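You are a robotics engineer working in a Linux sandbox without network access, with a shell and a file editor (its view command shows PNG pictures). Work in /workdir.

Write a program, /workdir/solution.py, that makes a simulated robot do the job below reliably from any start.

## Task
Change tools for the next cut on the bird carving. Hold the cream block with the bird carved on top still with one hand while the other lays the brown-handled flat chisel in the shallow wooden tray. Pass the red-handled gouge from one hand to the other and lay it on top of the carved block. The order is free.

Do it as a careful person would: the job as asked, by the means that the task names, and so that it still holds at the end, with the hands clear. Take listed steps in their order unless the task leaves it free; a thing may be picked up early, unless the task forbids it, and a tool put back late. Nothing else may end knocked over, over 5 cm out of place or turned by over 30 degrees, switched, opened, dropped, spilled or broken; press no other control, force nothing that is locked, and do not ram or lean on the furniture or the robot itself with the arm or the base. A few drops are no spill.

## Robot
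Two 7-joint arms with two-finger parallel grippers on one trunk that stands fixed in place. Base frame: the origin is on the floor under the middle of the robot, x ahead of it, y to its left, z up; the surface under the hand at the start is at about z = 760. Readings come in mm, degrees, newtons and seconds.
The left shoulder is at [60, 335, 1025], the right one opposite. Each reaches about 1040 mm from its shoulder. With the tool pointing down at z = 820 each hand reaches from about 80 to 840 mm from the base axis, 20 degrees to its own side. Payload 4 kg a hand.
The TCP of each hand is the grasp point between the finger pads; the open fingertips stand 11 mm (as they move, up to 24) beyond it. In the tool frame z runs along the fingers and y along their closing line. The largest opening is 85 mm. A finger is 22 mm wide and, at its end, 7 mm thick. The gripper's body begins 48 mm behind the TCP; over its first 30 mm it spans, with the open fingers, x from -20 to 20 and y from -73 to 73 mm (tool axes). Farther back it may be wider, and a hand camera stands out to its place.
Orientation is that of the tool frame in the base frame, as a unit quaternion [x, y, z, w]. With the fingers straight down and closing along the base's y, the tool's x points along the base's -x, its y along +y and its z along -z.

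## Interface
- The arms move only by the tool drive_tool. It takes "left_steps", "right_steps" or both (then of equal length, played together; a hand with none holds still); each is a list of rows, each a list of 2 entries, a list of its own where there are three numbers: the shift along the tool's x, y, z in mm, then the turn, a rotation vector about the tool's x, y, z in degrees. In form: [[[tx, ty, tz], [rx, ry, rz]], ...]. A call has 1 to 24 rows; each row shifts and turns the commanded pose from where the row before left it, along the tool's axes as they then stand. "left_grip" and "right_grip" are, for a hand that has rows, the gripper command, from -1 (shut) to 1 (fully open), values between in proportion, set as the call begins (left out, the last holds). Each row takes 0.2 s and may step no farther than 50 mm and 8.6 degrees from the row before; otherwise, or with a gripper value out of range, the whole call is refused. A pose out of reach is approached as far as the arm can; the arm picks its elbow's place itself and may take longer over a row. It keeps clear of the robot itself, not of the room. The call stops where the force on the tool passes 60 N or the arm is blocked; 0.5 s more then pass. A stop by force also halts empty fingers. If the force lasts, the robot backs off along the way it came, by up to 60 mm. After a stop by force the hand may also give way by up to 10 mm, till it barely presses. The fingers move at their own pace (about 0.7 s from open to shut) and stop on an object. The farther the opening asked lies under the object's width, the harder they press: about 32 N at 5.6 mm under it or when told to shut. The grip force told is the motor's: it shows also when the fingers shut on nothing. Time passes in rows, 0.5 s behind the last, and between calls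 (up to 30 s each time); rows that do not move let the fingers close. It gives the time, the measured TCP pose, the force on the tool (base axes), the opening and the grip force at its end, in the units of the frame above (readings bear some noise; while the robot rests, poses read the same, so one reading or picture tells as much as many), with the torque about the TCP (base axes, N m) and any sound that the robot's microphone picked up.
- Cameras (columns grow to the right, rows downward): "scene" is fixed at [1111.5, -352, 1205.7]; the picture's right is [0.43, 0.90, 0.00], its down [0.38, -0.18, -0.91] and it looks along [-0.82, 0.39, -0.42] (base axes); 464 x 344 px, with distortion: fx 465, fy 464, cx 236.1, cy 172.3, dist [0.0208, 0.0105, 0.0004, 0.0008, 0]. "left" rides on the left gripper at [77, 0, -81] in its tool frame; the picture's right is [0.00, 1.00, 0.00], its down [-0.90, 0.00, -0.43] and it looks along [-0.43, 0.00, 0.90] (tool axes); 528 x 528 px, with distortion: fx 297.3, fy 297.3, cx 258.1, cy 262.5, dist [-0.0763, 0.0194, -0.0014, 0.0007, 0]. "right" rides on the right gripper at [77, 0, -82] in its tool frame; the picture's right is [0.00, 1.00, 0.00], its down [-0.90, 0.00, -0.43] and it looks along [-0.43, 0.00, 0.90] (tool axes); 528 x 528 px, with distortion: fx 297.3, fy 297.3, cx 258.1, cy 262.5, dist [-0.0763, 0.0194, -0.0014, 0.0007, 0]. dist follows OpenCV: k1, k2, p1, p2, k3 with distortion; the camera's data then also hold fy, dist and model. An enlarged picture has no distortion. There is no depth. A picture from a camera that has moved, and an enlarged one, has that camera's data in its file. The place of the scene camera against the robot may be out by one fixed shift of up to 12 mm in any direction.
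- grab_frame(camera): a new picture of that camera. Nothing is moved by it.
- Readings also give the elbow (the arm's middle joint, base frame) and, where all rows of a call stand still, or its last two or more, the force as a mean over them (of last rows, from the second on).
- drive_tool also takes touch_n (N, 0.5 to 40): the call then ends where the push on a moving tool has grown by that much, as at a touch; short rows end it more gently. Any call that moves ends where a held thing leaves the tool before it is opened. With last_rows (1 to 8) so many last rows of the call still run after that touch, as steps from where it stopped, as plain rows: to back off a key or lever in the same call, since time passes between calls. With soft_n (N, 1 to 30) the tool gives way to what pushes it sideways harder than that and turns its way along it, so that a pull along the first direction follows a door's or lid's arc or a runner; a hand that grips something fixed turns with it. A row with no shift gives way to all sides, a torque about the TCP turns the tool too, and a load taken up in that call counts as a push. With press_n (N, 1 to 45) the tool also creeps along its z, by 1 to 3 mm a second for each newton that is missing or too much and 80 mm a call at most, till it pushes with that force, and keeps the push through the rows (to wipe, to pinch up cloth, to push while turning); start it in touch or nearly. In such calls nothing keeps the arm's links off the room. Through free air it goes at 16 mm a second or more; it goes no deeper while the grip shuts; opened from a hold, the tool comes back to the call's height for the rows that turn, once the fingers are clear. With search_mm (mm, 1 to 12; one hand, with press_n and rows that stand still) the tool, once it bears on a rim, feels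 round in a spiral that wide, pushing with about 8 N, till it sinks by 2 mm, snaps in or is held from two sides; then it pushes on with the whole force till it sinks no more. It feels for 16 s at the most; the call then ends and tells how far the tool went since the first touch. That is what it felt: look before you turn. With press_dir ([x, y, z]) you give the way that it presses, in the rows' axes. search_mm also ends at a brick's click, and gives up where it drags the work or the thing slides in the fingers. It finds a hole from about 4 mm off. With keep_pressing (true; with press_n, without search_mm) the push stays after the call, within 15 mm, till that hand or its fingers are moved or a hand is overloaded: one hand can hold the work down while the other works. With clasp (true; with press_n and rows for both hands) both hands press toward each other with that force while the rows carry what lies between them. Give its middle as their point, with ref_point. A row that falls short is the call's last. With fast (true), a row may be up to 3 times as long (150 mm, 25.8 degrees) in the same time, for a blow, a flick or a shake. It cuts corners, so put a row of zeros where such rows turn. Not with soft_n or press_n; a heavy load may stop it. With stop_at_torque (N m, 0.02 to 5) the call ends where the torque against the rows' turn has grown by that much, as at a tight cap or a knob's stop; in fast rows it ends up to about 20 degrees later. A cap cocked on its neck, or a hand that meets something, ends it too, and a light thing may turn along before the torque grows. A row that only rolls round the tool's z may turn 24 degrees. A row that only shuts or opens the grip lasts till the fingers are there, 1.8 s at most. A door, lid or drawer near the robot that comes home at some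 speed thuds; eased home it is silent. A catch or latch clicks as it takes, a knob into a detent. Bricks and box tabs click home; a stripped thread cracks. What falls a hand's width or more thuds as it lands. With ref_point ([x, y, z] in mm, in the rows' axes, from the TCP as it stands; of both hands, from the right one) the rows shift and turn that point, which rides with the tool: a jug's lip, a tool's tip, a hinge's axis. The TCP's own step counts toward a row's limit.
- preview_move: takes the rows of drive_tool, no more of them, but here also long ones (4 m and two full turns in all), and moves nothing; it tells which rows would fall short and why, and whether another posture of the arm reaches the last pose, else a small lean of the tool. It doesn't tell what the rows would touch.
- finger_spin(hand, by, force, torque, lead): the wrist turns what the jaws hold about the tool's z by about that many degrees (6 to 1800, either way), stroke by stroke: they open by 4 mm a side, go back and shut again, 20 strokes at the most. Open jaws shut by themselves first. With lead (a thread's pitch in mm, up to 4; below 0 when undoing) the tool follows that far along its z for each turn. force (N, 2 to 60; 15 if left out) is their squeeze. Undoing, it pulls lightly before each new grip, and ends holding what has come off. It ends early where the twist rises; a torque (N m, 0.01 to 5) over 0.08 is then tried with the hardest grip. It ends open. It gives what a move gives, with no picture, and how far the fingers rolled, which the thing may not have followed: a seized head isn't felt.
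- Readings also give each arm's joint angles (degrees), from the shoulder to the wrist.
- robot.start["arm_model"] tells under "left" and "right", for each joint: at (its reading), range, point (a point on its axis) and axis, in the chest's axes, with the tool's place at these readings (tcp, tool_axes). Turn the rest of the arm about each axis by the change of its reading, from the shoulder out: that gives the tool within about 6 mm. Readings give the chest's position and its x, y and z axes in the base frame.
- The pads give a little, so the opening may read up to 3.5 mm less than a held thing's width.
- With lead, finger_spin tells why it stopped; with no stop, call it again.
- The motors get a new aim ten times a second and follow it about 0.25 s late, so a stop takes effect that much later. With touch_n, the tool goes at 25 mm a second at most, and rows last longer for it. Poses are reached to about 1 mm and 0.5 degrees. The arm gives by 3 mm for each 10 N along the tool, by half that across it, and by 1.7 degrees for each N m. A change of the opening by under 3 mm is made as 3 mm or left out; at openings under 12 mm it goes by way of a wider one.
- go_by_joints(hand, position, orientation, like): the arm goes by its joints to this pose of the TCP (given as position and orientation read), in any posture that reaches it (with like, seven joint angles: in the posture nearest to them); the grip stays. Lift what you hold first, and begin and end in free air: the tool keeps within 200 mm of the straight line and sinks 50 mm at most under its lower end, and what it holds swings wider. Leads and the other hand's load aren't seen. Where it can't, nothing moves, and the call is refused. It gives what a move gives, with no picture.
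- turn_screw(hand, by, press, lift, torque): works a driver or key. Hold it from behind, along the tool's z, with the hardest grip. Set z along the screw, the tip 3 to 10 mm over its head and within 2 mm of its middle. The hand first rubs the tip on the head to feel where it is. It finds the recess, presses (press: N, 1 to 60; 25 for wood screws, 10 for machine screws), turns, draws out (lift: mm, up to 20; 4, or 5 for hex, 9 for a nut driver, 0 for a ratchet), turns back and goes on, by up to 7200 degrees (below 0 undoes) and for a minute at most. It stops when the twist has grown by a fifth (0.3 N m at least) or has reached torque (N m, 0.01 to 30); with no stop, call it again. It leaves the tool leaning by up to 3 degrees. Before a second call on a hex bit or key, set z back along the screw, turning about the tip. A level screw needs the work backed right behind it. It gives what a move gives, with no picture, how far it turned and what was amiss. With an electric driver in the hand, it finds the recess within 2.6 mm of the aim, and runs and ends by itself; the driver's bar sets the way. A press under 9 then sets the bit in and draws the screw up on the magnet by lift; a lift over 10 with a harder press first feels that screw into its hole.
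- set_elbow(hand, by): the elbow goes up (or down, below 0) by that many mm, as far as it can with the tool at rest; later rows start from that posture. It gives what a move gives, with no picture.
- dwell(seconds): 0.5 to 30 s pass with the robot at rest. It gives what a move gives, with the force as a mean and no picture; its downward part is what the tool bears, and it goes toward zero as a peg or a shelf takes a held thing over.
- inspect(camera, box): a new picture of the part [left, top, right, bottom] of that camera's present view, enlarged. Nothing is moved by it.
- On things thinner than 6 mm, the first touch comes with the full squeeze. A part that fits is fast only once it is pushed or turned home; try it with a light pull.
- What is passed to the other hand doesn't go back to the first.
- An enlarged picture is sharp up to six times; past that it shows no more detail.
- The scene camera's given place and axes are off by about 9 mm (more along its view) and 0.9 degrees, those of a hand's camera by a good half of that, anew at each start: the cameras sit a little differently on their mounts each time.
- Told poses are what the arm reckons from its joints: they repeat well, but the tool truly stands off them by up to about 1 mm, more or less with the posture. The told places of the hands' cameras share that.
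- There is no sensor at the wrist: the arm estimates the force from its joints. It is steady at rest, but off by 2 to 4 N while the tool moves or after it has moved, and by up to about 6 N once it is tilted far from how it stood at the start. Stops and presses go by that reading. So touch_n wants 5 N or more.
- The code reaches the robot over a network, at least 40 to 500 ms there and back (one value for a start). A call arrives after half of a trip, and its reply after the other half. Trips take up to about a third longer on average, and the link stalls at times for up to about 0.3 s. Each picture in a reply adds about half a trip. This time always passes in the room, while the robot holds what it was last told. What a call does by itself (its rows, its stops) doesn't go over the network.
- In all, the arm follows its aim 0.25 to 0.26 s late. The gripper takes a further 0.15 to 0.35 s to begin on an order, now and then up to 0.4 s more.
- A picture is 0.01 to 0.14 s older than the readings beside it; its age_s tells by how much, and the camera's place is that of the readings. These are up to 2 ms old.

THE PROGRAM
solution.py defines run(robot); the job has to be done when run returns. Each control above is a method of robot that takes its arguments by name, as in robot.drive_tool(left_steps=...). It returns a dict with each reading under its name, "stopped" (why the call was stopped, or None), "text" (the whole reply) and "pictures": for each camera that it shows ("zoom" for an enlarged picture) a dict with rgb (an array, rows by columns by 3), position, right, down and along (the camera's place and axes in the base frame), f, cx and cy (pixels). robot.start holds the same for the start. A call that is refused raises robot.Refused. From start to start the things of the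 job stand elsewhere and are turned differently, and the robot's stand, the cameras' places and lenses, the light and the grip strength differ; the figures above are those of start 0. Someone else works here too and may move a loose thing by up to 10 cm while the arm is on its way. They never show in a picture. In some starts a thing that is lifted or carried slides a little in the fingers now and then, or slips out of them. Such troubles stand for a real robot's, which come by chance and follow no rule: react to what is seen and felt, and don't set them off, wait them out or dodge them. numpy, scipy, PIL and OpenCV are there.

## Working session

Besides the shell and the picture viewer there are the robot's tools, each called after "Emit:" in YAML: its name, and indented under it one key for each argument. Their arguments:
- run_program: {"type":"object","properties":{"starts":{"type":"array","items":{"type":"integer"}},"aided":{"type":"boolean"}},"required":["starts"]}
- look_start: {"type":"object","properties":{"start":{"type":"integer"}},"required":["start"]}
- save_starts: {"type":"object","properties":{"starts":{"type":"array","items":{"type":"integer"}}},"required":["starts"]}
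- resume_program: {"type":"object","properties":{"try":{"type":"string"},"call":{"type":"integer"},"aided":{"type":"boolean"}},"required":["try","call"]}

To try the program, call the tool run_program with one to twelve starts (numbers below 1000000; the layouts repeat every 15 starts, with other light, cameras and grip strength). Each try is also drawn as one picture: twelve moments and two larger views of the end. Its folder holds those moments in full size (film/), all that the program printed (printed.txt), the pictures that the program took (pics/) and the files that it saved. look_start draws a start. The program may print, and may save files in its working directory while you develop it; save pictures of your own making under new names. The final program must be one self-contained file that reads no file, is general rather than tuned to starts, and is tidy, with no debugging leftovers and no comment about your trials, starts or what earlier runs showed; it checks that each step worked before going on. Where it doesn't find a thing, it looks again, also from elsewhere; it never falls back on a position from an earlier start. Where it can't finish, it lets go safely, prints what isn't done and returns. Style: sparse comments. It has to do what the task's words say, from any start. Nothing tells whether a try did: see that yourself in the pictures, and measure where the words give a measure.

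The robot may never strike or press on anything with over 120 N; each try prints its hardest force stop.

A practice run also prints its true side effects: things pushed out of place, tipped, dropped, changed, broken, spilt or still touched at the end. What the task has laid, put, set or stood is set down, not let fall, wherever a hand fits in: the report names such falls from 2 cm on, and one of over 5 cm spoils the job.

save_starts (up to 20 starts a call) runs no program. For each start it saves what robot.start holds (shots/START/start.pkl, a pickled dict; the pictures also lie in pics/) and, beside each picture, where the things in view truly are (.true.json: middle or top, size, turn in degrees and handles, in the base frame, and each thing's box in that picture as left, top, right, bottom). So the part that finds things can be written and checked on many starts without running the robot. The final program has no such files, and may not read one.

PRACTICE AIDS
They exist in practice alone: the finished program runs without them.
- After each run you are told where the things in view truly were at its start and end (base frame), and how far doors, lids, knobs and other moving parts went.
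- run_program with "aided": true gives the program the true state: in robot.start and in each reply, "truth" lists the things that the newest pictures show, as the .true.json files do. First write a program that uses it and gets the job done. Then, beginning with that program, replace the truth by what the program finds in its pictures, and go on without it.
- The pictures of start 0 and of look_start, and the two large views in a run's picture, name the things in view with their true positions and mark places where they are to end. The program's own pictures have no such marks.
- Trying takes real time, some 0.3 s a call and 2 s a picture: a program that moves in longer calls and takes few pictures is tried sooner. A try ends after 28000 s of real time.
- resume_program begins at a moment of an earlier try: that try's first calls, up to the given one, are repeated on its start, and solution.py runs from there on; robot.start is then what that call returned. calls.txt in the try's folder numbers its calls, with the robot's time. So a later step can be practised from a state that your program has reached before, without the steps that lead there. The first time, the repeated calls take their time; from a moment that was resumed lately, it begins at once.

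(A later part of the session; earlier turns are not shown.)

```bash
cd /workdir && cat dev/v1_view.py dev/v2_cal.py dev/v3_find.py dev/v4_scene.py
```

```text
# ---------------------------------------------------------------- pictures

TONES = np.float32([[1 / 3, 1, 0], [1 / 3, -1, 1], [1 / 3, 0, -1]])


def box(xs, ys, zs):
    return np.array(list(itertools.product(xs, ys, zs)), float)


def plane(xs, ys, z):
    return np.stack(np.broadcast_arrays(xs[:, None], ys[None, :], z), -1)


class View:
    """A picture from a hand's camera, with the robot's own parts masked out.

    Its tones are lightness, redness and yellowness, on a log scale and relative to the bench.
    """

    def __init__(self, rig, hand, picture):
        self.hand, self.picture = hand, picture
        self.raw = cv2.GaussianBlur(np.log(np.float32(picture["rgb"]) + 8) @ TONES, (0, 0), 0.7)
        self.level = np.median(self.raw[:len(self.raw) // 2], (0, 1))
        half = rig.width(hand) / 2
        tip = FINGER_TIP + 3 - 13 * (half / 42.5) ** 2.5
        parts = [box((-22, 22), (-75, 75), (-70, -42))]
        for side in (-1, 1):
            parts.append(np.r_[box((-14, 14), (side * (half - 1), side * (half + 11)), (-25, tip)),
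                               box((-20, 20), (side * (half - 3), side * (half + 38)), (-48, -22))])
        position, rot = rig.frame(hand)
        self.gripper = [position + corners @ rot.T for corners in parts]
        self.other_arm = rig.arms[OTHER[hand]].balls(rig.joints(OTHER[hand]))

    def placed(self, mount):
        """Place and axes of the camera, given the shift and the turn (in milliradians) of its mount."""
        told = np.array([self.picture[key] for key in ("right", "down", "along")], float).T
        return self.picture["position"] + told @ mount[:3], told @ turn(mount[3:] / 1000)

    def adjust(self, mount, usual_level):
        self.eye, self.axes = self.placed(mount)
        leeway = np.float32([0.2, 0.05, 0.05])
        self.tones = self.raw - np.clip(self.level, usual_level - leeway, usual_level + leeway)
        self.clear = np.ones(self.raw.shape[:2], np.uint8)
        for corners in self.gripper:
            self.hide(corners)
        for pixel, depth, radius in zip(self.pixels(self.other_arm), (self.other_arm - self.eye) @ self.axes[:, 2], RADII):
            if depth > radius:
                cv2.circle(self.clear, tuple(map(int, pixel)), int(self.picture["f"] * radius / depth), 0, -1)

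    def hide(self, corners):
        cv2.fillConvexPoly(self.clear, cv2.convexHull(np.int32(self.pixels(corners))), 0)

    def pixels(self, points):
        lens = self.picture
        k1, k2, p1, p2 = np.float32(lens.get("dist", np.zeros(4))[:4])
        local = (np.float32(points) - np.float32(self.eye)) @ np.float32(self.axes)
        depth = np.maximum(local[..., 2], np.hypot(local[..., 0], local[..., 1]) / 3 + 1e-3)
        x, y = local[..., 0] / depth, local[..., 1] / depth
        r2 = x * x + y * y
        radial = 1 + k1 * r2 + k2 * r2 * r2
        u = lens["cx"] + lens["f"] * (x * radial + 2 * p1 * x * y + p2 * (r2 + 2 * x * x))
        v = lens["cy"] + lens.get("fy", lens["f"]) * (y * radial + p1 * (r2 + 2 * y * y) + 2 * p2 * x * y)
        return np.float32(np.stack([u, v], -1))

    def sample(self, points):
        """Tones at a grid of points, and whether each is in sight."""
        pixels = self.pixels(points).reshape(len(points), -1, 2)
        tones = cv2.remap(self.tones, pixels, None, cv2.INTER_LINEAR, borderMode=cv2.BORDER_REPLICATE)
        seen = cv2.remap(self.clear, pixels, None, cv2.INTER_NEAREST)
        return tones.reshape(points.shape), seen.reshape(points.shape[:-1]) > 0

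    def weight(self, points):
        """How well points are seen: best from close by and from straight above."""
        rays = self.eye - points
        distance = np.linalg.norm(rays, axis=-1)
        return (rays[..., 2] / distance) ** 4 * (300 / distance) ** 2


def top_view(views, grid):
    """Tones on a level grid, blended from all views, and where there are any."""
    total, weights = 0.0, 0.0
    for view in views:
        tones, seen = view.sample(grid)
        weight = view.weight(grid) * seen * cv2.blur(np.float32(seen), (15, 15)) ** 4
        total, weights = total + tones * weight[..., None], weights + weight
    return np.float32(total / np.maximum(weights, 1e-9)[..., None]), weights > 1e-4


def grain_matches(views):
    """Patches of the bench's grain seen in two views, as (view, view, ray, ray, weights)."""
    spacing, size, reach = 1.5, 20, 13
    grid = plane(np.arange(240, 860, spacing), np.arange(-600, 600, spacing), TABLE)
    maps = []
    for view in views:
        values, seen = view.sample(grid)
        grey = values[..., 0]
        seen &= np.linalg.norm(grid[..., :2] - view.eye[:2], axis=-1) < 1.2 * (view.eye[2] - TABLE)
        plain = seen & (np.abs(grey) < 0.55)
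        whole = cv2.erode(plain.astype(np.uint8), np.ones((2 * size + 5, 2 * size + 5), np.uint8))
        maps.append((np.clip(grey - cv2.GaussianBlur(grey, (0, 0), 4), -0.1, 0.1), whole))
    margin, matches = size + reach, []
    for a, b in itertools.combinations(range(len(views)), 2):
        common = (maps[a][1] & maps[b][1])[margin:-margin:24, margin:-margin:24]
        for i, j in np.argwhere(common) * 24 + margin:
            fit = cv2.matchTemplate(maps[b][0][i - margin:i + margin + 1, j - margin:j + margin + 1],
                                    maps[a][0][i - size:i + size + 1, j - size:j + size + 1], cv2.TM_CCOEFF_NORMED)
            m, n = np.unravel_index(np.argmax(fit), fit.shape)
            if fit[m, n] < 0.55 or min(m, n) == 0 or max(m, n) == 2 * reach:
                continue
            p = fit[m - 1:m + 2, n - 1:n + 2]
            mixed = (p[0, 2] + p[2, 0] - p[0, 0] - p[2, 2]) / 4
            bend = np.array([[2 * p[1, 1] - p[0, 1] - p[2, 1], mixed], [mixed, 2 * p[1, 1] - p[1, 0] - p[1, 2]]])
            if np.linalg.eigvalsh(bend)[0] < 0.005:
                continue
            peak = np.array([m, n]) - reach + np.linalg.solve(bend, [p[2, 1] - p[0, 1], p[1, 2] - p[1, 0]]) / 2
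            rays = [(point - view.eye) @ view.axes
                    for point, view in ((grid[i, j], views[a]), (grid[i, j] + np.r_[peak * spacing, 0], views[b]))]
            matches.append((a, b, *rays, np.linalg.cholesky(bend / np.trace(bend)).T))
    return matches


def calibrate(views, levels):
    """The errors of the two camera mounts that make all views of the bench agree; the views are adjusted to them."""
    mounts = {hand: np.zeros(6) for hand in HANDS}
    for view in views:
        view.adjust(mounts[view.hand], levels[view.hand])
    matches = grain_matches(views)
    if len(matches) < 30:
        return mounts
    first, second, first_rays, second_rays, weights = (np.array(column) for column in zip(*matches))

    def misfit(errors):
        eyes, axes = map(np.array, zip(*(view.placed(errors.reshape(2, 6)[HANDS.index(view.hand)]) for view in views)))
        spots = []
        for index, rays in ((first, first_rays), (second, second_rays)):
            way = (axes[index] @ rays[..., None])[..., 0]
            spots.append(eyes[index, :2] + way[:, :2] * (TABLE - eyes[index, 2:]) / way[:, 2:])
        return np.r_[(weights @ (spots[0] - spots[1])[..., None]).ravel(), errors / np.tile([4, 4, 4, 6, 6, 6], 2)]

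    errors = np.zeros(12)
    for scale in (4.0, 1.0):
        errors = least_squares(misfit, errors, loss="cauchy", f_scale=scale).x
    mounts = dict(zip(HANDS, errors.reshape(2, 6)))
    for view in views:
        view.adjust(mounts[view.hand], levels[view.hand])
    return mounts


# ---------------------------------------------------------------- finding things

BOXES = {"block": (BLOCK_SIDE, BLOCK_SIDE, BLOCK_FACE), "tray": (*TRAY_SIZE, TRAY_RIM)}
SYMMETRY = {"block": 90, "tray": 180}
PROBES = np.linspace(-1, 1, 12)
BOX_SHARES, TOOL_SHARES = np.full(4, 0.25), np.array([0.17, 0.17, 0.17, 0.17, 0.09, 0.09, 0.14])
HANDLE_PATCH = np.linspace(-66, 26, 47), np.linspace(-6, 6, 7)
HANDLE_TONES = {"chisel": ((0.0, 0.055, 0.0), (0.5, 0.08, 0.21)),
                "gouge": ((0.0, 0.47, -0.04), (0.5, 0.22, 0.21)),
                "wide gouge": ((0.55, -0.13, 0.17), (0.35, 0.12, 0.21))}
STEEL_PATCH = np.linspace(42, 70, 15), np.linspace(-2, 2, 3)

Sighting = namedtuple("Sighting", "place quality")


def box_outline(name, places, eye):
    """Points and outward normals of a box's silhouette: the foot of a side that faces the eye, else its top."""
    length, width, top = BOXES[name]
    normals = direction(places[:, 3:4] + [0, 90, 180, 270])[:, :, None]
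    reach, span = np.array([[length, width] * 2, [width, length] * 2])[..., None, None] / 2
    points = places[:, None, None, :3] + reach * normals + (span - 6) * PROBES[:, None] * np.cross(UP, normals)
    foot = TABLE + (6 * (np.abs(PROBES) < 0.6) if name == "block" else 1)
    points[..., 2] = np.where(((eye - points) * normals).sum(-1) > 0, foot, top)
    return points, normals


def tool_outline(name, places, eye):
    """Points and outward normals of the handle's sides, butt and neck, and of the blade's sides and tip."""
    middle, axis = places[:, None, :3], tool_axis(places)[:, None]
    across = unit(np.cross(axis, eye - middle))
    facing = np.cross(across, axis)
    slant = np.sign(((eye - middle + TOOL_END * axis) * axis).sum(-1, keepdims=True))
    line = PROBES[:, None]
    points = [(-24 + 44 * line) * axis + side * HANDLE_RADIUS * across for side in (1, -1)]
    points += [end * axis + 3 * line * across + lift * facing for end, lift in ((-TOOL_END, 6.5 * slant), (HANDLE_END, 7.5))]
    points += [(61 + 10 * line) * axis + side * BLADE_WIDTH[name] / 2 * across for side in (1, -1)]
    points += [TOOL_END * axis + 2 * line * across]
    return middle[:, None] + np.stack(points, 1), np.stack([across, -across, -axis, axis, across, -across, axis], 1)


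def saturated(strength):
    return 0.8 * np.tanh(strength) + 0.25 * np.tanh(strength / 4)


def contrast(name, step):
    """How much a step in tone, inside less outside, looks like an edge of the thing; about 1 at most."""
    if name in BOXES:
        return saturated(step @ np.float32([4, 0, 4 if name == "tray" else 0]))
    return saturated(np.sqrt(step ** 2 @ np.float32([16, 80, 50])))


def likeness(name, tones):
    """From 0 to 1: whether the tones could be those of a box, or the mean ones of a tool's handle."""
    light, red, yellow = np.moveaxis(tones, -1, 0)
    if name in BOXES:
        margins = [(light - 0.25) / 2, 0.1 - yellow] if name == "block" else [light / 2, yellow]
        return np.clip(np.min(margins, 0) / 0.08 + 0.5, 0, 1)
    usual, spread = HANDLE_TONES[name]
    return 1 / (1 + sum(np.square(np.square((tone - u) / s)) for tone, u, s in zip((light, red - yellow, yellow), usual, spread)))


def greyer(handle, steel):
    return np.clip((handle - steel) @ np.float32([0, 1, 1]) / 0.25, 0, 1)


def evidence(name, places, views, blur):
    """For each place and edge: how clearly the views show it, and how much of it is in sight."""
    total, weights, sight = 0.0, 0.0, 0.0
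    for view in views:
        points, normals = (box_outline if name in BOXES else tool_outline)(name, places, view.eye)
        reach = max(blur, 1.4 * np.linalg.norm(view.eye - places[0, :3]) / view.picture["f"])
        (inner, inner_seen), (outer, outer_seen) = (view.sample(points + way * reach * normals) for way in (-1, 1))
        pieces = points.shape[:2] + (4, 3)
        seen = (inner_seen & outer_seen).reshape(pieces).all(-1)
        step = (inner - outer).reshape(pieces + (3,)).mean(-2)
        found = contrast(name, step)
        if name not in BOXES:
            found[:, 3] = saturated(10 * step[:, 3, :, 1])
        weight = view.weight(places[0, :3]) * seen
        total, weights, sight = total + weight * found, weights + weight, np.maximum(sight, seen)
    return total.sum(-1) / np.maximum(weights.sum(-1), 1e-9), sight.mean(-1)


def best_near(name, place, views, spans, blur):
    """The best fitting place among those at the given steps along, across, up, in yaw and in pitch."""
    steps = np.array(list(itertools.product(*spans)), float)
    places = place + np.c_[steps[:, :3] @ level_axes(place[3]), steps[:, 3:]]
    clear, sight = evidence(name, places, views, blur)
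    scores = np.where(sight > 0, clear, 0.3) @ (BOX_SHARES if name in BOXES else TOOL_SHARES)
    return places[np.argmax(scores - np.abs(steps) @ [4e-4, 4e-4, 1e-3, 4e-4, 1e-3])]


def fit(name, place, views, afloat=False):
    """Moves the place to where the outline fits best; with afloat, in height and pitch too."""
    along, across = [np.arange(-6, 7, 3)] * 2 if name in BOXES else (np.arange(-21, 22, 3), np.arange(-4, 5, 2))
    place = best_near(name, place, views, (along, across, (-6, 0, 6, 12) if afloat else [0], (-2, 0, 2), [0]), 2.5)
    for size in (2.0, 2.0, 2.0, 1.0, 1.0, 0.5, 0.5):
        step = np.array([0, -size, size])
        rise = 2 * step if afloat else [0]
        place = best_near(name, place, views, (step, step, rise, 0.8 * step, rise), size + 0.5)
    return place


def clearness(name, place, views):
    """From 0 to about 1: whether all edges of the outline that are in sight show, and enough of them are."""
    clear, sight = (rows[0] for rows in evidence(name, place[None], views, 1.0))
    shown = sight > 0
    if shown.sum() < 2:
        return 0.0
    return np.exp(np.log(np.maximum(clear[shown], 0.15)).mean()) * (0.7 + 0.3 * sight.mean())


def looks(name, place, views):
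    """From 0 to 1: how well what lies inside the outline suits the thing; a block has to be carved."""
    def inside(along, across):
        return top_view(views, place[:3] + plane(along, across, 0.0) @ [tool_axis(place), direction(place[3] + 90), UP])

    if name in BOXES:
        tones, seen = inside(*(np.arange(-0.38 * side, 0.38 * side, 1.5) for side in BOXES[name][:2]))
        if not seen.any():
            return 0.0
        relief = np.abs(tones[..., 0] - cv2.medianBlur(tones[..., 0], 5))[seen].mean()
        return min(likeness(name, tones[seen]).mean() / 0.65, 1) * (min(relief / 0.012, 1) ** 2 if name == "block" else 1)
    (handle, seen), (steel, steel_seen) = inside(*HANDLE_PATCH), inside(*STEEL_PATCH)
    rows = handle[seen.all(1)]
    if len(rows) < 3:
        return 0.0
    uneven = np.linalg.norm(rows.std(0).mean(0) * [2.5, 3 if name == "gouge" else 8, 6])
    wood = rows.mean((0, 1))
    grey = greyer(wood, np.median(steel[steel_seen], 0)) if steel_seen.mean() > 0.5 else 0.8
    return likeness(name, wood) * np.exp(-1.5 * uneven ** 2) * (0.4 + 0.6 * grey)


def candidates(name, views, middle, reach, count):
    """Places within reach (in x and y) of a middle where a top view at its height shows something like the thing."""
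    spacing = 2.0
    grid = middle[:3] + plane(*(np.arange(-r, r, spacing) for r in reach), 0.0)
    tones, seen = top_view(views, grid)
    seen = cv2.erode(np.float32(seen), np.ones((5, 5), np.uint8))
    slopes = np.gradient(cv2.GaussianBlur(tones, (0, 0), 1.2 if name in BOXES else 0.6), axis=(0, 1))

    def mean_over(image, along, across, yaw):
        cells = np.rint(plane(along, across, 0.0).reshape(-1, 3) @ level_axes(yaw)[:, :2] / spacing).astype(int)
        half = np.abs(cells).max()
        kernel = np.zeros((2 * half + 1,) * 2, np.float32)
        np.add.at(kernel, tuple(cells.T + half), 1 / len(cells))
        return cv2.filter2D(np.float32(image), -1, kernel, borderType=cv2.BORDER_CONSTANT)

    def edge(yaw, distance, first, last):
        over, beside = (contrast(name, -2 * (x * slopes[0] + y * slopes[1])) for x, y, _ in np.float32(level_axes(yaw)[:2]))
        return mean_over((over - 0.7 * np.abs(beside)) * seen, np.array([distance]), np.linspace(first, last, 60), yaw)

    def score(yaw):
        if name in BOXES:
            halves = np.array(BOXES[name][:2]) / 2
            edges = [edge(yaw + 90 * k, halves[k % 2], -halves[1 - k % 2], halves[1 - k % 2]) for k in range(4)]
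            inside = mean_over(likeness(name, tones) * seen, *(np.linspace(-half, half, 40) for half in halves), yaw)
            return (np.mean(edges, 0) + np.sort(edges, 0)[1]) * inside
        sides = [edge(yaw + 90, HANDLE_RADIUS, -25, 70), edge(yaw - 90, HANDLE_RADIUS, -70, 25)]
        blade = [edge(yaw + 90, BLADE_WIDTH[name] / 2, -72, -48), edge(yaw - 90, BLADE_WIDTH[name] / 2, 48, 72)]
        wood, steel = mean_over(tones, *HANDLE_PATCH, yaw), mean_over(tones, *STEEL_PATCH, yaw)
        return ((np.mean(sides, 0) + np.min(sides, 0)).clip(0) * (0.3 + np.min(blade, 0).clip(0))
                * likeness(name, wood) * (0.2 + 0.8 * greyer(wood, steel)))

    best, best_yaw = np.zeros(seen.shape), np.zeros(seen.shape)
    for yaw in np.arange(0, SYMMETRY.get(name, 360), 5.0):
        scores = score(yaw)
        best, best_yaw = np.maximum(best, scores), np.where(scores > best, yaw, best_yaw)
    places = []
    while len(places) < count and best.max() > 0.05:
        cell = np.unravel_index(np.argmax(best), best.shape)
        places.append(np.r_[grid[cell], best_yaw[cell], 0])
        best[np.linalg.norm(grid - grid[cell], axis=-1) < 30] = 0
    return places


def best_sighting(name, guesses, views, afloat=False):
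    places = [fit(name, guess, views, afloat) for guess in guesses]
    sightings = [Sighting(place, clearness(name, place, views) * looks(name, place, views)) for place in places]
    return max(sightings, key=lambda sighting: sighting.quality, default=Sighting(None, 0.0))


def settled(place):
    """A tool that is about level and at the height of a support lies on that support."""
    support = min((ON_BENCH, IN_TRAY, ON_BLOCK), key=lambda z: abs(z - place[2]))
    return np.r_[place[:2], support, place[3], 0] if abs(support - place[2]) < 4 and abs(place[4]) < 5 else place


# ---------------------------------------------------------------- the scene

TOURS = ([(380, 200, 320, 180, 0), (590, 200, 290, 180, 0), (560, 240, 290, 270, 0), (700, 190, 250, 355, -20),
          (640, 370, 260, 270, -10)],
         [(380, 170, 240, 180, -20), (500, 170, 230, 250, -15), (650, 170, 230, 300, -20), (700, 330, 230, 340, -20),
          (500, 400, 240, 260, -20)])
BENCH_MIDDLE, BENCH_REACH = np.array([570.0, 0.0, TABLE]), (370, 560)
SURE, FAIR, LIKELY = 0.65, 0.5, 0.3


class Scene:
    """Where the things are, as far as the hands' cameras have shown."""

    def __init__(self, rig):
        self.rig, self.place = rig, {}
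        self.mounts = self.levels = None
        self.fresh = False

    def has(self, *names):
        return all(name in self.place for name in names)

    def look(self, hand):
        view = View(self.rig, hand, self.rig.robot.grab_frame(camera=hand)["pictures"][hand])
        if self.mounts:
            view.adjust(self.mounts[hand], self.levels[hand])
        return view

    def tour(self, lookouts):
        """Pictures from both hands along a round that begins and ends at rest."""
        rig, views = self.rig, []
        for pose in [raised(lookout, TABLE) for lookout in lookouts] + [REST]:
            stopped = rig.play({hand: rig.rows(hand, mirrored(pose, hand), 45) for hand in HANDS})
            if stopped:
                raise Trouble(f"the look round was stopped: {stopped}")
            views += [self.look(hand) for hand in HANDS]
        if not self.mounts:
            self.levels = {hand: np.median([view.level for view in views if view.hand == hand], 0) for hand in HANDS}
            self.mounts = calibrate(views, self.levels)
        return views

    def survey(self, *needed):
        """Finds all things afresh, with a second round of pictures if a needed one does not show clearly."""
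        if self.fresh and self.has(*needed):
            return
        earlier, views = self.place, []
        for lookouts in TOURS:
            self.rig.park_both()
            views += self.tour(lookouts)
            self.place, self.fresh, quality = {}, True, {}
            for name in ("block", "tray", "wide gouge", "chisel", "gouge"):
                place, quality[name] = self.search(name, views, earlier.get(name))
                if quality[name] > FAIR:
                    self.place[name] = place if name in BOXES else settled(place)
            if all(quality[name] > SURE for name in needed):
                return
        if not self.has(*needed):
            raise Trouble("not found: " + ", ".join(name for name in needed if name not in self.place))

    def search(self, name, views, last_seen):
        tool = name not in BOXES
        sighting = best_sighting(name, [] if last_seen is None else [last_seen], views, tool)
        if sighting.quality > SURE:
            return sighting
        areas = [] if name == "wide gouge" else [(at_height(BENCH_MIDDLE, ON_BENCH if tool else BOXES[name][2]), BENCH_REACH, 8)]
        areas += [(at_height(self.place[support], z), (170, 170), 3)
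                  for support, z in (("tray", IN_TRAY + 4), ("block", ON_BLOCK)) if tool and support in self.place]
        found = best_sighting(name, [guess for area in areas for guess in candidates(name, views, *area)], views, tool)
        return max(sighting, found, key=lambda option: option.quality)

    def check(self, name, view, tolerance):
        """Finds a thing again from close by; it must not have moved by more than the tolerance."""
        before = self.place[name]
        sighting = best_sighting(name, [before], [view])
        if sighting.quality < SURE:
            sighting = best_sighting(name, [before] + candidates(name, [view], before, (200, 200), 3), [view])
        if sighting.quality < LIKELY:
            raise Trouble(f"the {name} is not seen where it was")
        after, period = sighting.place, SYMMETRY.get(name, 360)
        after[3] = before[3] + (after[3] - before[3] + period / 2) % period - period / 2
        self.place[name] = after
        if np.linalg.norm((after - before)[:4]) > tolerance:
            raise Trouble(f"the {name} has been moved")

    def in_hand(self, name, hand, grip, views):
        """The grip as the views show it, in which the tool is then masked.

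        The tool may have slid along, sunk, or tipped toward its heavy end.
        """
        pose = self.rig.pose(hand)
        tipping = np.sign(round(grip[0] - BALANCE, -1)) * np.cos(np.radians(grip[1]))
        slides = box(np.arange(-12, 13, 1.5), tipping * np.arange(0, 13, 2), np.arange(0, 9, 2))
        grips = grip + np.insert(slides, 1, 0, axis=1)
        places = np.array([place_for(pose, option) for option in grips])
        clear, sight = evidence(name, places, views, 1.5)
        shares = TOOL_SHARES * ((sight > 0).mean(0) > 0.9)
        best = np.argmax(clear @ shares - np.abs(slides) @ [1e-2, 5e-3, 5e-3] / len(views))
        for view in views:
            view.hide(places[best, :3] + box((-82, 82), (-14, 14), (-16, 16)) @ level_axes(places[best, 3]))
        return grips[best]

    def chisel_in_tray(self):
        chisel = self.place["chisel"]
        ends = seen_from(self.place["tray"], tool_ends(chisel))[:, :2]
        return (np.abs(ends) < np.array(TRAY_INSIDE) / 2 + 4).all() and chisel[2] < IN_TRAY + 5

    def gouge_on_block(self):
        gouge = self.place["gouge"]
        balance = seen_from(self.place["block"], gouge[:3] + BALANCE * tool_axis(gouge))[:2]
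        return np.abs(balance).max() < BLOCK_SIDE / 2 - 15 and abs(gouge[2] - ON_BLOCK) < 8
```

View /workdir/my/a.png

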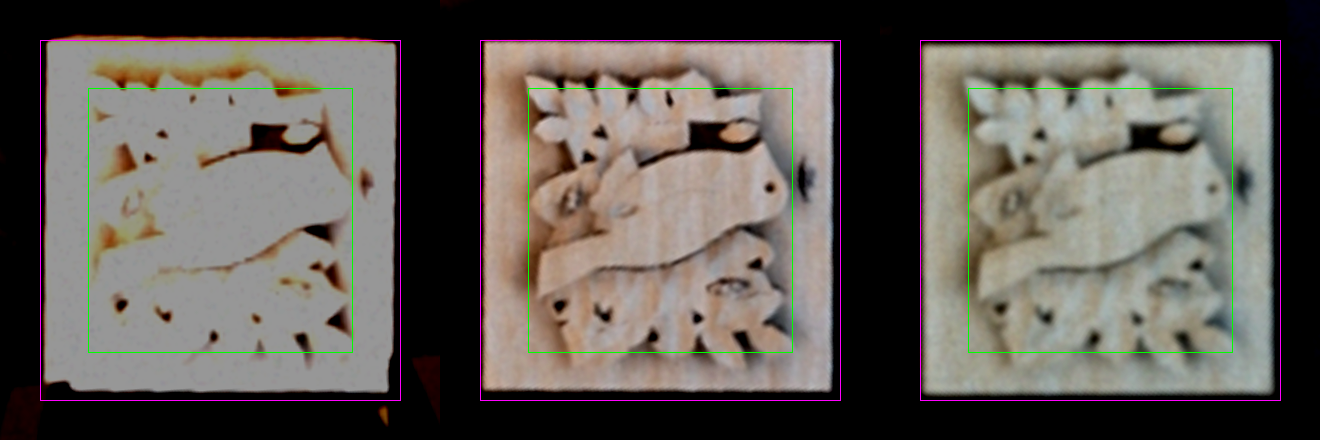

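```bash
cd /workdir && cat dev/data.py dev/t24.py; ls runs/007_start24 runs/010_start24; cat runs/007_start24/printed.txt; cat runs/007_start24/log.txt | cut -c1-220
```

```text
import pickle, sys, time, glob, os, json
os.chdir('/workdir')
src = ''.join(open('dev/' + f).read() for f in 'p0_head.py p1_plan.py p3_rig.py v1_view.py v2_cal.py v3_find.py v4_scene.py p4_job.py'.split())
exec(compile(src, 'parts', 'exec'))
np.set_printoptions(precision=1, suppress=True, linewidth=200)
NAMES = {'block': 'carved bird block', 'tray': 'tool tray', 'chisel': 'flat chisel', 'gouge': 'narrow gouge', 'wide gouge': 'wide gouge'}
class Fake:
    def __init__(s, start): s.start = start
def places_of(things):
    T = {t['name']: t for t in things if 'centre' in t and 'yaw' in t}
    return {k: np.array(T[n]['centre'] + [T[n]['yaw'], 0], float) for k, n in NAMES.items() if n in T}
def truth_of(shot): return places_of(shot['truth'])
def layout(s):
    d = pickle.load(open(f'shots/{s}/start.pkl', 'rb')); P = {}
    for f in glob.glob(f'shots/{s}/pics/*.true.json'): P.update(places_of(json.load(open(f))['things']))
    for k in P: P[k] = at_height(P[k], BOXES[k][2]) if k in BOXES else settled(P[k])
    return d, P
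def load(folder, n=None):
    D = pickle.load(open(folder + '/shots.pkl', 'rb'))
    rig = Rig(Fake(D['start']))
    shots = D['shots']
    for x in shots: x['pic']['rgb'] = cv2.imdecode(x['pic']['rgb'], 1)
    M = pickle.load(open('my/mounts.pkl', 'rb'))
    n = rig.n = 10 if folder in OLD else 12
    rig.level = {h: np.median([raw_view(rig, x).level for x in shots[:n] if x['hand'] == h], 0) for h in HANDS}
    if folder not in M:
        M[folder] = calibrate([raw_view(rig, x) for x in shots[:n]], rig.level)
        pickle.dump(M, open('my/mounts.pkl', 'wb'))
    rig.mounts = M[folder]
    return rig, shots
def raw_view(rig, x):
    rig.now = x['now']
    return View(rig, x['hand'], x['pic'])
def view_of(rig, x):
    v = raw_view(rig, x); v.adjust(rig.mounts[x['hand']], rig.level[x['hand']])
    return v
OLD = ['runs/004_start0'] + ['runs/005_start%d' % s for s in (1,2,3,4,5,6,7,8,9,10,12,13)]
RUNS = OLD
def error(name, place, t):
    e = np.r_[seen_from(t, place[:3]), wrap(place[3] - t[3]), place[4]]
    if name in BOXES:
        m = 90 if name == 'block' else 180
        e[3] = (e[3] + m / 2) % m - m / 2; e[2] = 0
    return e
def show(name, ims, cols):
    h = max(i.shape[0] for i in ims); w = max(i.shape[1] for i in ims); out = []
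    for i in ims:
        o = np.zeros((h, w, 3), np.uint8); o[:i.shape[0], :i.shape[1]] = i if i.ndim == 3 else i[..., None]; out.append(o)
    while len(out) % cols: out.append(out[0] * 0)
    cv2.imwrite('my/' + name, np.vstack([np.hstack(out[i:i + cols]) for i in range(0, len(out), cols)])[..., ::-1])
def overlay(view, name, places, pad=60, size=500):
    rgb = view.picture['rgb']; pts = []
    for p in places:
        pts.append(view.pixels((box_outline if name in BOXES else tool_outline)(name, p[None], view.eye)[0][0].reshape(-1, 3)))
    lo = np.clip(np.vstack(pts).min(0) - pad, 0, 500).astype(int); hi = np.clip(np.vstack(pts).max(0) + pad, lo + 20, 528).astype(int)
    k = size / (hi - lo).max()
    im = np.where(view.clear[..., None] > 0, rgb, rgb // 2 + np.uint8([0, 0, 60]))[lo[1]:hi[1], lo[0]:hi[0]]
    im = cv2.resize(im, None, fx=k, fy=k, interpolation=cv2.INTER_CUBIC)
    for P, c in zip(pts, ((0, 255, 0), (255, 0, 255), (0, 255, 255))):
        for u in P: cv2.circle(im, tuple(int(round(x)) for x in (u - lo + .5) * k - .5), 1, c, -1)
    return im
def parts(name, place, views):
    clear, sight = (r[0] for r in evidence(name, place[None], views, 1.0))
    out = 'edges %s sight %s clearness %.2f looks %.2f' % (clear.round(2).tolist(), sight.round(2).tolist(), clearness(name, place, views), looks(name, place, views))
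    if name not in BOXES:
        def inside(along, across): return top_view(views, place[:3] + plane(along, across, 0.0) @ [tool_axis(place), direction(place[3] + 90), UP])
        (h, seen), (s, ss) = inside(*HANDLE_PATCH), inside(*STEEL_PATCH); rows = h[seen.all(1)]
        if len(rows) > 2:
            r = lambda a: np.float64(a).round(2).tolist()
            out += ' like %.2f handle %s sd %s steel %s' % (likeness(name, rows.mean((0, 1))), r(rows.mean((0, 1))), r(rows.std(0).mean(0)), r(np.median(s[ss], 0)) if ss.any() else None)
    return out
exec(open('/workdir/dev/data.py').read())
ims = []
for r, i in (('runs/007_start16', 12), ('runs/007_start29', 12), ('runs/006_start15', 12)):
    rig, shots = load(r); v = view_of(rig, shots[i]); t = at_height(truth_of(shots[i])['block'], BLOCK_TOP)
    t[:2] = fit('block', at_height(t, BLOCK_FACE), [v])[:2]
    g = t[:3] + plane(np.arange(-55, 55, .25), np.arange(-55, 55, .25), 0.0) @ level_axes(t[3])
    im = cv2.remap(v.picture['rgb'], v.pixels(g), None, cv2.INTER_CUBIC)
    im = np.uint8(np.clip((np.float32(im) - np.median(im[100:340, 100:340])) * 1.8 + 150, 0, 255))
    for d, c in ((33, (0, 255, 0)), (45, (255, 0, 255))):
        cv2.rectangle(im, (220 - 4 * d, 220 - 4 * d), (220 + 4 * d, 220 + 4 * d), c, 1)
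    ims.append(im)
show('a.png', ims, 3)
runs/007_start24:
calls.txt
film
film.png
log.txt
pics
printed.txt
shots.pkl
solution.py

runs/010_start24:
calls.txt
film
film.png
pics
printed.txt
solution.py
With the chisel: the left hand did not get there: stopped in row 9 (right hand): the held thing left the tool; the commanded pose is now the measured one.
With the chisel: the chisel has been moved.
calibrate {'left': array([ 3.3, -2.4,  7.1, -5.2,  3.3,  2.8]), 'right': array([ 8.6, -1.6, -2.8, -2.2, -3.9,  2.5])} (1.2s)
tour t 33.2 shots 12 (1.5s)
search block q 0.92 [767.6 -54.6 818.   59.2   0. ] err [1.6 0.5 0.  0.2 0. ] (1.7s)
search tray q 0.96 [ 406.6 -306.4  782.   102.6    0. ] err [-1.3  0.7  0.  -0.4  0. ] (3.1s)
search wide gouge q 0.79 [ 450.9 -295.8  777.5  104.6   -1. ] err [-0.8  0.3  1.5 -0.4 -1. ] (4.6s)
search chisel q 0.79 [609.1  70.  770.5 335.    0. ] err [ 0.5 -0.8 -0.5  0.   0. ] (14.8s)
search gouge q 0.88 [360.6 235.5 772.5  52.4   0. ] err [ 0.  -0.8  1.5  0.4  0. ] (12.5s)
plan_chisel holder right hold [757.3 -63.3 846.1  40.  -38. ] 0.88 grip [-12.  180.   24.   18.6] 0.34 late False lift 832 (0.6s)
check block q 0.80 [767.6 -54.6 818.   59.6   0. ] err [1.6 0.5 0.  0.6 0. ] shot 12 (0.0s)
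check block q 0.76 [767.  -54.8 818.   60.    0. ] err [2.1 0.  0.  1.  0. ] shot 13 (0.0s)
   stop row 9 (right hand) touch t 82.1
feel right touched True at [757.3 -63.3 845.1  40.  -37.9] aim [757.3 -63.3 832.1  40.  -38. ] width 40.5 (0.0s)
keep_holding 11.9 N (0.0s)
check chisel q 0.73 [609.8  70.3 770.5 335.    0. ] err [ 1.  -0.3 -0.5  0.   0. ] shot 14 (0.0s)
check chisel q 0.39 [608.4  70.9 770.5 335.    0. ] err [-0.5 -0.3 -0.5  0.   0. ] shot 15 (1.3s)
feel left touched False at [589.9  79.2 787.5 154.8  24.1] aim [590.7  79.2 787.5 515.   24. ] width 48.4 (0.0s)
   stop row 9 (right hand): the held thing left the tool t 104.5
   stop row 14 (left hand) touch t 108.2
feel left touched True at [521.2 -44.5 787.3 137.3  24.1] aim [521.7 -44.5 770.  137.3  24.1] width 21.1 (0.0s)
put_back left (0.0s)
recover t 135.8 (0.0s)
tour t 163.3 shots 28 (0.3s)
search block q 0.92 [768.1 -56.7 818.   59.2   0. ] err [1.4 1.  0.  0.2 0. ] (0.0s)
search tray q 0.95 [ 406.6 -306.4  782.   102.6    0. ] err [-1.3  0.7  0.  -0.4  0. ] (0.0s)
search wide gouge q 0.79 [ 450.9 -295.8  777.5  104.6    0. ] err [-0.8  0.3  1.5 -0.4  0. ] (0.3s)
search chisel q 0.75 [537.4 -58.7 770.5 316.6   0. ] err [ 0.8 -0.3 -0.5 -0.4  0. ] (13.6s)
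search gouge q 0.88 [360.2 235.8 772.5  52.4   0. ] err [ 0.  -0.3  1.5  0.4  0. ] (0.3s)
plan_chisel holder left hold [761.4 -45.  846.1 300.  -38. ] 0.88 grip [-12.  180.   24.   18.6] 0.63 late False lift 832 (0.8s)
check block q 0.78 [768.2 -55.6 818.   58.8   0. ] err [ 0.4  0.5  0.  -0.2  0. ] shot 28 (0.0s)
check block q 0.72 [769.1 -56.  818.   61.2   0. ] err [0.3 1.4 0.  2.2 0. ] shot 29 (0.0s)
   stop row 9 (left hand) touch t 195.3
feel left touched True at [761.9 -44.3 844.5 -60.  -38.3] aim [761.5 -43.9 832.1 300.  -38. ] width 40.5 (0.0s)
keep_holding 11.1 N (0.0s)
check chisel q 0.77 [537.4 -59.4 770.5 317.4   0. ] err [ 1.3 -0.8 -0.5  0.4  0. ] shot 30 (0.0s)
check TROUBLE the chisel has been moved
recover t 233.5 (0.0s)
tour t 260.1 shots 44 (0.3s)
search block q 0.93 [768.1 -56.6 818.   58.8   0. ] err [ 1.3  0.9  0.  -0.2  0. ] (0.0s)
search tray q 0.95 [ 406.6 -306.4  782.   102.6    0. ] err [-1.3  0.7  0.  -0.4  0. ] (0.0s)
search wide gouge q 0.78 [ 450.9 -295.8  777.5  104.6   -1. ] err [-0.8  0.3  1.5 -0.4 -1. ] (0.3s)
search chisel q 0.73 [ 591.9 -129.9  771.5  315.     0. ] err [ 0.5 -0.7  0.5 -1.   0. ] (0.3s)
search gouge q 0.88 [360.6 235.5 772.5  52.4   0. ] err [ 0.  -0.8  1.5  0.4  0. ] (0.3s)
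plan_chisel holder left hold [761.4 -44.9 846.1 300.  -38. ] 0.88 grip [-12.  180.   24.   18.6] 0.65 late False lift 832 (0.8s)
check block q 0.78 [768.  -55.9 818.   59.2   0. ] err [0.8 0.4 0.  0.2 0. ] shot 44 (0.0s)
check block q 0.81 [767.9 -55.9 818.   60.    0. ] err [0.8 0.4 0.  1.  0. ] shot 45 (0.0s)
   stop row 10 (left hand) touch t 279.5
feel left touched True at [762.1 -44.1 844.5 -60.  -37.9] aim [761.2 -44.2 832.1 300.  -38. ] width 40.5 (0.0s)
keep_holding 10.8 N (0.0s)
check chisel q 0.72 [ 591.9 -129.9  770.5  315.8    0. ] err [ 0.5 -0.7 -0.5 -0.2  0. ] shot 46 (0.0s)
check chisel q 0.54 [ 591.5 -130.2  770.5  315.8    0. ] err [ 0.5 -1.2 -0.5 -0.2  0. ] shot 47 (1.2s)
feel right touched False at [ 576.9 -115.6  786.8  135.6   24. ] aim [ 577.5 -116.6  787.5  495.8   24. ] width 48.0 (0.0s)
in_hand chisel [-12.  180.   24.   18.6] -> [-15.  180.   24.   18.6] [ 388.5 -307.7  814.4 -257.4   -0.1] err [ 1.4  0.2 -0.6 -0.4 -0.1] shot 48 (0.0s)
check tray q 0.76 [ 404.9 -305.8  782.   103.4    0. ] err [-0.3  2.2  0.   0.4  0. ] shot 48 (0.0s)
keep_holding 11.6 N (0.0s)
   stop row 11 (right hand) touch t 312.6
feel right touched True at [ 394.3 -331.5  792.2  -76.7   23.8] aim [ 394.6 -331.5  782.5  283.4   24. ] width 21.1 (0.0s)
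tour t 367.3 shots 61 (0.3s)
search block q 0.92 [767.7 -56.4 818.   59.2   0. ] err [1.3 0.4 0.  0.2 0. ] (0.0s)
search tray q 0.95 [ 406.6 -306.4  782.   102.6    0. ] err [-1.3  0.7  0.  -0.4  0. ] (0.0s)
search wide gouge q 0.79 [ 450.9 -295.8  777.5  104.6    0. ] err [-0.8  0.3  1.5 -0.4  0. ] (0.3s)
search chisel q 0.73 [ 389.9 -311.9  775.5  103.8    0. ] err [-1.9  0.6 -0.5 -0.2  0. ] (0.3s)
search gouge q 0.88 [360.2 235.8 772.5  52.4   0. ] err [ 0.  -0.3  1.5  0.4  0. ] (0.3s)
plan_pass giver left grip [ 9.   0.  18.  17.8] 0.85 at [492.6 107.2 831.9  30.   18. ] take [-55.  180.   24.   15.6] 0.84 (1.7s)
check gouge q 0.78 [360.3 235.1 770.5  52.    0. ] err [-0.5 -0.8 -0.5  0.   0. ] shot 61 (0.0s)
check gouge q 0.62 [360.6 234.7 770.5  52.    0. ] err [-0.7 -1.2 -0.5  0.   0. ] shot 62 (1.3s)
feel left touched False at [369.9 245.8 787.9  52.2  17.8] aim [369.5 246.1 787.4  52.   18. ] width 48.4 (0.0s)
in_hand gouge [ 9.   0.  18.  17.8] -> [ 9.   0.  18.  17.8] [480.4 100.5 816.3  30.   -0.3] err [ 0.1 -0.6  1.3  0.  -0.3] shot 64 (0.0s)
feel right touched False at [ 427.9   69.9  829.9 -150.1   23.8] aim [427.3  69.8 830.9 210.   23.7] width 48.4 (0.0s)
in_hand gouge [-55.  180.   24.   15.6] -> [-53.5 180.   24.   15.6] [ 766.3  -55.   868.8 -345.3    0.2] err [-0.9 -0.8  0.8 -0.3  0.2] shot 65 (0.0s)
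check block q 0.79 [767.9 -55.9 818.   58.8   0. ] err [ 0.8  0.4  0.  -0.2  0. ] shot 65 (0.0s)
   stop row 13 (right hand) touch t 441.3
feel right touched True at [ 709.3  -70.   842.4 -165.3   24.2] aim [ 710.1  -71.1  836.8 -165.3   24. ] width 21.1 (0.0s)
tour t 478.8 shots 78 (0.3s)
search block q 0.84 [768.5 -56.9 818.   58.4   0. ] err [ 1.4  1.4  0.  -0.6  0. ] (0.0s)
search tray q 0.96 [ 406.6 -306.4  782.   102.6    0. ] err [-1.3  0.7  0.  -0.4  0. ] (0.0s)
search wide gouge q 0.79 [ 450.9 -295.8  777.5  104.6   -1. ] err [-0.8  0.3  1.5 -0.4 -1. ] (0.3s)
search chisel q 0.74 [ 389.9 -311.9  775.5  103.8    0. ] err [-1.9  0.6 -0.5 -0.2  0. ] (0.3s)
search gouge q 0.87 [ 769.6  -56.5  832.5 -346.5    0. ] err [-0.7 -1.3  0.5 -0.5  0. ] (0.3s)
end t 478.8 cpu 67
```

```bash
cd /workdir && cat dev/t_plan.py; cat runs/009_start24/printed.txt | cut -c1-200 | head -40; echo ----; cat runs/010_start24/printed.txt | cut -c1-200 | head -60; tail -45 runs/010_start24/solution.py
```

```text
exec(open('/workdir/dev/data.py').read())
np.set_printoptions(precision=0)
for s in map(int, sys.argv[1:]):
    d, P = layout(s); arms = {h: Arm(d, h) for h in HANDS}
    t = time.time(); g = single_grips(P, 'chisel'); out = plan_chisel(arms, P, g) if g else None
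    print(s, sorted(P), '%.1fs' % (time.time() - t), out and f'holder {out[0]} hold {out[1].poses[-1]} {out[1].score:.2f} grip {out[2].grip} {out[2].score:.2f} late {out[3]} lift {out[2].poses[2, 2]:.0f}')
    P['chisel'] = tray_goals(P)[0]
    t = time.time(); g = pass_grips(P); out = plan_pass(arms, P, g) if g else None
    print('    ', '%.1fs' % (time.time() - t), out and f'giver {out[0]} grip {out[1].grip} {out[1].score:.2f} at {out[1].poses[5]} take {out[2].grip} {out[2].score:.2f}', flush=True)
width 40 True
free R [757.6 -61.1 869.9  40.  -37.9] [-1.0, -2.2, 1.7] [0.07, -0.04, 0.04] [-14.4  69.4 -70.   75.7  77.9  40.9 -22. ] 40.5 
touch R [757.9 -60.8 843.9  40.2 -38.5] [0.3, -2.4, 0.8] [0.02, -0.02, 0.17] [-14.3  70.9 -67.7  77.1  81.1  37.4 -24.6] 40.0 stopped in row 10 (right hand): the force on the tool change
press R [758.2 -61.6 843.5  40.3 -38.8] [-2.6, -4.1, 13.4] [0.09, 0.01, 0.22] [-14.5  70.9 -67.4  77.3  81.3  36.8 -24.7] 40.7 
dwell R [758.2 -61.6 843.5  40.3 -38.8] [-2.6, -4.2, 13.4] [0.12, 0.01, 0.26] [-14.5  70.9 -67.4  77.3  81.3  36.8 -24.8] 40.7 
left in R [758.2 -61.6 843.5  40.3 -38.8] [-2.5, -4.0, 13.3] [0.12, 0.0, 0.23] [-14.5  70.9 -67.3  77.4  81.3  36.8 -24.8] 40.7 
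left out R [758.3 -61.6 843.5  40.3 -38.8] [-2.5, -4.2, 13.6] [0.09, -0.01, 0.21] [-14.5  70.9 -67.3  77.3  81.3  36.8 -24.7] 40.7 
left in R [758.3 -61.5 843.5  40.3 -38.8] [-1.9, -3.4, 13.0] [0.1, 0.0, 0.24] [-14.4  70.9 -67.3  77.4  81.3  36.8 -24.8] 40.7 
left out R [758.3 -61.5 843.5  40.3 -38.8] [-2.3, -4.1, 13.6] [0.1, 0.01, 0.22] [-14.5  70.9 -67.3  77.3  81.3  36.8 -24.7] 40.7 
eased R [758.4 -61.9 863.5  40.3 -38.3] [-0.7, -3.6, 0.7] [0.24, -0.22, -0.03] [-14.5  69.3 -68.6  76.3  78.1  39.  -22.3] 40.5 
[([768.0, -54.0, 791.0], -121.0)]
width 0 True
free R [757.6 -62.  871.3  39.7 -37.8] [0.1, -0.7, 0.7] [-0.11, -0.06, -0.04] [-14.2  68.6 -68.9  75.7  76.9  40.3 -22.1] 0.0 
touch R [757.2 -61.9 847.3  39.8 -38. ] [-0.9, -1.7, 0.1] [0.12, -0.18, -0.02] [-13.9  70.1 -67.2  77.   80.5  38.1 -24.8] 0.0 stopped in row 9 (right hand): the force on the tool changed
press R [758.1 -61.3 847.2  39.7 -38.7] [-2.5, -3.0, 13.4] [0.06, -0.04, 0.01] [-14.   70.  -66.6  77.5  81.2  36.8 -25.8] 0.0 
dwell R [758.1 -61.3 847.2  39.6 -38.7] [-2.4, -3.0, 13.2] [0.04, -0.04, 0.0] [-14.   69.9 -66.6  77.5  81.2  36.8 -25.8] 0.0 
left in R [758.1 -61.3 847.2  39.7 -38.7] [-3.1, -3.3, 14.4] [0.01, -0.02, 0.0] [-14.   69.9 -66.5  77.5  81.3  36.8 -25.9] 0.0 
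left out R [758.1 -61.3 847.2  39.7 -38.7] [-3.1, -3.2, 14.5] [0.04, -0.03, 0.02] [-14.   69.9 -66.5  77.5  81.3  36.7 -25.9] 0.0 
left in R [758.1 -61.3 847.2  39.7 -38.7] [-3.0, -3.3, 14.4] [0.05, -0.02, 0.02] [-14.   69.9 -66.5  77.5  81.3  36.7 -25.9] 0.0 
left out R [758.2 -61.3 847.2  39.7 -38.7] [-2.8, -3.2, 14.3] [0.05, -0.03, 0.01] [-14.   69.9 -66.5  77.5  81.3  36.7 -25.9] 0.0 
eased R [757.7 -61.5 864.8  40.3 -38.1] [-1.2, -0.6, 1.3] [-0.13, -0.18, -0.27] [-14.4  69.2 -68.5  75.9  76.9  39.2 -21.6] 0.0 
[([768.0, -54.0, 791.0], -121.0)]
width 40 False
free R [757.8 -62.1 870.8  39.8 -38. ] [0.2, -3.0, -0.8] [0.18, -0.18, 0.12] [-14.1  68.3 -68.3  76.   76.9  39.6 -22.4] 40.0 
touch R [758.4 -62.2 843.9  39.7 -38. ] [-0.3, -3.1, 2.5] [0.0, -0.05, 0.19] [-13.9  70.3 -66.7  76.8  79.9  37.4 -24.5] 40.0 stopped in row 10 (right hand): the force on the tool change
press R [758.5 -62.1 843.8  39.8 -38.1] [-0.6, -3.2, 4.1] [0.02, -0.05, 0.21] [-13.9  70.3 -66.6  76.9  80.   37.2 -24.6] 40.0 
dwell R [758.5 -62.  843.8  39.8 -38.1] [-0.4, -3.0, 4.1] [0.01, -0.05, 0.19] [-13.9  70.3 -66.6  76.9  80.   37.2 -24.6] 40.0 
left in R [758.5 -62.  843.8  39.7 -38.1] [-0.5, -3.1, 4.3] [0.04, -0.04, 0.21] [-13.9  70.3 -66.6  76.9  80.   37.2 -24.6] 40.0 
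left out R [758.5 -62.  843.8  39.7 -38.1] [-0.7, -3.6, 4.7] [0.02, -0.03, 0.21] [-13.9  70.3 -66.6  76.9  80.   37.2 -24.6] 40.0 
left in R [758.4 -62.  843.8  39.8 -38.1] [-0.4, -2.7, 4.3] [0.04, -0.04, 0.2] [-13.9  70.3 -66.6  76.9  80.   37.2 -24.6] 40.0 
left out R [758.4 -62.  843.8  39.8 -38.1] [-0.5, -3.2, 4.8] [0.03, -0.04, 0.21] [-13.9  70.3 -66.6  76.9  79.9  37.2 -24.6] 40.0 
eased R [757.7 -61.8 871.9  39.7 -38. ] [0.1, -2.2, 0.2] [0.0, -0.13, -0.03] [-14.1  68.2 -68.2  75.9  76.7  39.7 -22.2] 40.0 
[([767.0, -54.0, 791.0], -122.0)]
----
-38 40 w0: dz 1.2 moved [ 1.1  0.6 -0.2] F [-4.4, -4.6, 13.8] T 0.07 -0.03 w 0.0 - [1. 0. 0.]
-38 40 w12: dz 1.6 moved [ 0.1  0.  -0.3] F [-2.6, -1.9, 13.7] T -0.07 0.0 w 12.1 - [0. 0. 0.]
-38 40 w40: dz -2.0 moved [-0.2 -0.2 -0.5] F [-6.1, -3.4, 14.5] T 0.08 -0.35 w 40.7 - [-1. -1. -1.]
-38 40 w66: dz -5.8 moved [ 2.5 -1.4 -2.2] F [0.0, -3.0, 14.4] T -0.38 -0.39 w 68.0 - [0. 0. 0.]
-25 60 w0: dz 1.5 moved [ 0.   0.2 -0.1] F [-4.0, -3.5, 14.6] T -0.09 0.05 w 0.0 - [0. 0. 0.]
-25 60 w12: dz 1.7 moved [ 0.3  0.2 -0.1] F [-1.4, -1.9, 13.7] T 0.01 0.05 w 12.3 - [0. 0. 0.]
-25 60 w40: dz -0.9 moved [-0.1  0.6 -0.8] F [-2.8, -3.0, 14.3] T 0.04 0.29 w 41.1 - [0. 0. 0.]
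-25 60 w66: dz -10.3 moved [ 0.2  0.  -0.5] F [-2.0, -2.1, 13.4] T -0.14 0.25 w 67.5 HELD [0. 0. 0.]
-12 60 w0: dz 1.8 moved [ 0.1  0.3 -0.1] F [-3.0, -1.8, 13.6] T -0.16 0.26 w 0.0 - [0. 0. 0.]
-12 60 w12: dz 1.8 moved [ 0.3  0.  -0.1] F [-1.1, -2.1, 14.5] T -0.13 0.52 w 12.3 - [0. 0. 0.]
-12 60 w40: dz -0.9 moved [ 0.2  0.1 -0.6] F [-2.5, -0.5, 13.8] T -0.11 0.31 w 41.1 - [0. 0. 0.]
-12 60 w66: dz -10.7 moved [ 0.2  0.5 -0.9] F [-1.6, -4.9, 13.7] T 0.2 0.31 w 68.0 HELD [-1.  0.  0.]
-25 20 w0: dz 1.6 moved [ 0.9  0.9 -0.1] F [-3.5, -4.4, 14.1] T 0.13 0.19 w 0.0 - [1. 1. 0.]
-25 20 w12: dz 1.9 moved [ 0.3  0.6 -0.2] F [-4.9, -3.5, 14.4] T 0.14 -0.1 w 12.1 - [0. 0. 0.]
-25 20 w40: dz -2.2 moved [ 0.5  0.3 -0.4] F [-4.6, -1.4, 13.7] T -0.28 0.03 w 40.7 - [0. 0. 0.]
-25 20 w66: dz -6.0 moved [ 3.4 -1.6 -1.9] F [1.1, -3.8, 14.8] T -0.22 0.0 w 64.0 - [-1.  0.  0.]
        scene = self.scene
        return name in self.set_down and scene.has(name, GOALS[name]) and (
            scene.chisel_in_tray() if name == "chisel" else scene.gouge_on_block())

    def achieve(self, name, step):
        """Tries a step, each time after a look round, until the look shows that it holds."""
        for tries_left in range(ATTEMPTS, -1, -1):
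            try:
                self.scene.survey(name, "block", "tray")
                if self.holds(name) or not tries_left:
                    return
                self.scene.fresh = False
                step()
            except Trouble as trouble:
                print(f"With the {name}: {trouble}.")
                self.recover()


def run(robot):
    job = Job(robot)
    job.achieve("chisel", job.lay_chisel)
    job.achieve("gouge", job.lay_gouge)
    if not job.holds("chisel"):
        print("Not done: the chisel has not been laid in the tray.")
    if not job.holds("gouge"):
        print("Not done: the gouge has not been passed and laid on the block.")


def run(robot):
    np.set_printoptions(precision=1, suppress=True, linewidth=200)
    rig = Rig(robot)
    def where():
        t = [t for t in robot.grab_frame(camera='right')['truth'] if t['name'] == 'carved bird block'][0]
        return np.array(t['centre'] + [t['yaw'], 0.])
    block = where()
    for lean, heading in ((-38, 40), (-25, 60), (-12, 60), (-25, 20)):
        for width in (0, 12, 40, 66):
            pose = hold_pose(block, heading, lean)
            rig.open('right', width); rig.move('right', raised(pose, 25))
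            rig.feel('right', raised(pose, -16)); a = rig.pose('right')
            rig.press_down('right', HOLD_FORCE); rig.call('dwell', seconds=1)
            text = f"{lean} {heading} w{width}: dz {a[2] - pose[2]:.1f} moved {(rig.pose('right') - a)[:3]} F {rig.now['right_wrist_force']} T {rig.now['right_torque'][0]} {rig.now['right_torque'][1]} w {rig.width('right')}"
            rig.ease_off('right'); held = 'held' in (rig.now['stopped'] or '')
            rig.move('right', raised(pose, 30))
            after = where(); print(text, 'HELD' if held else '-', (after - block)[[0, 1, 3]]); block = after
```

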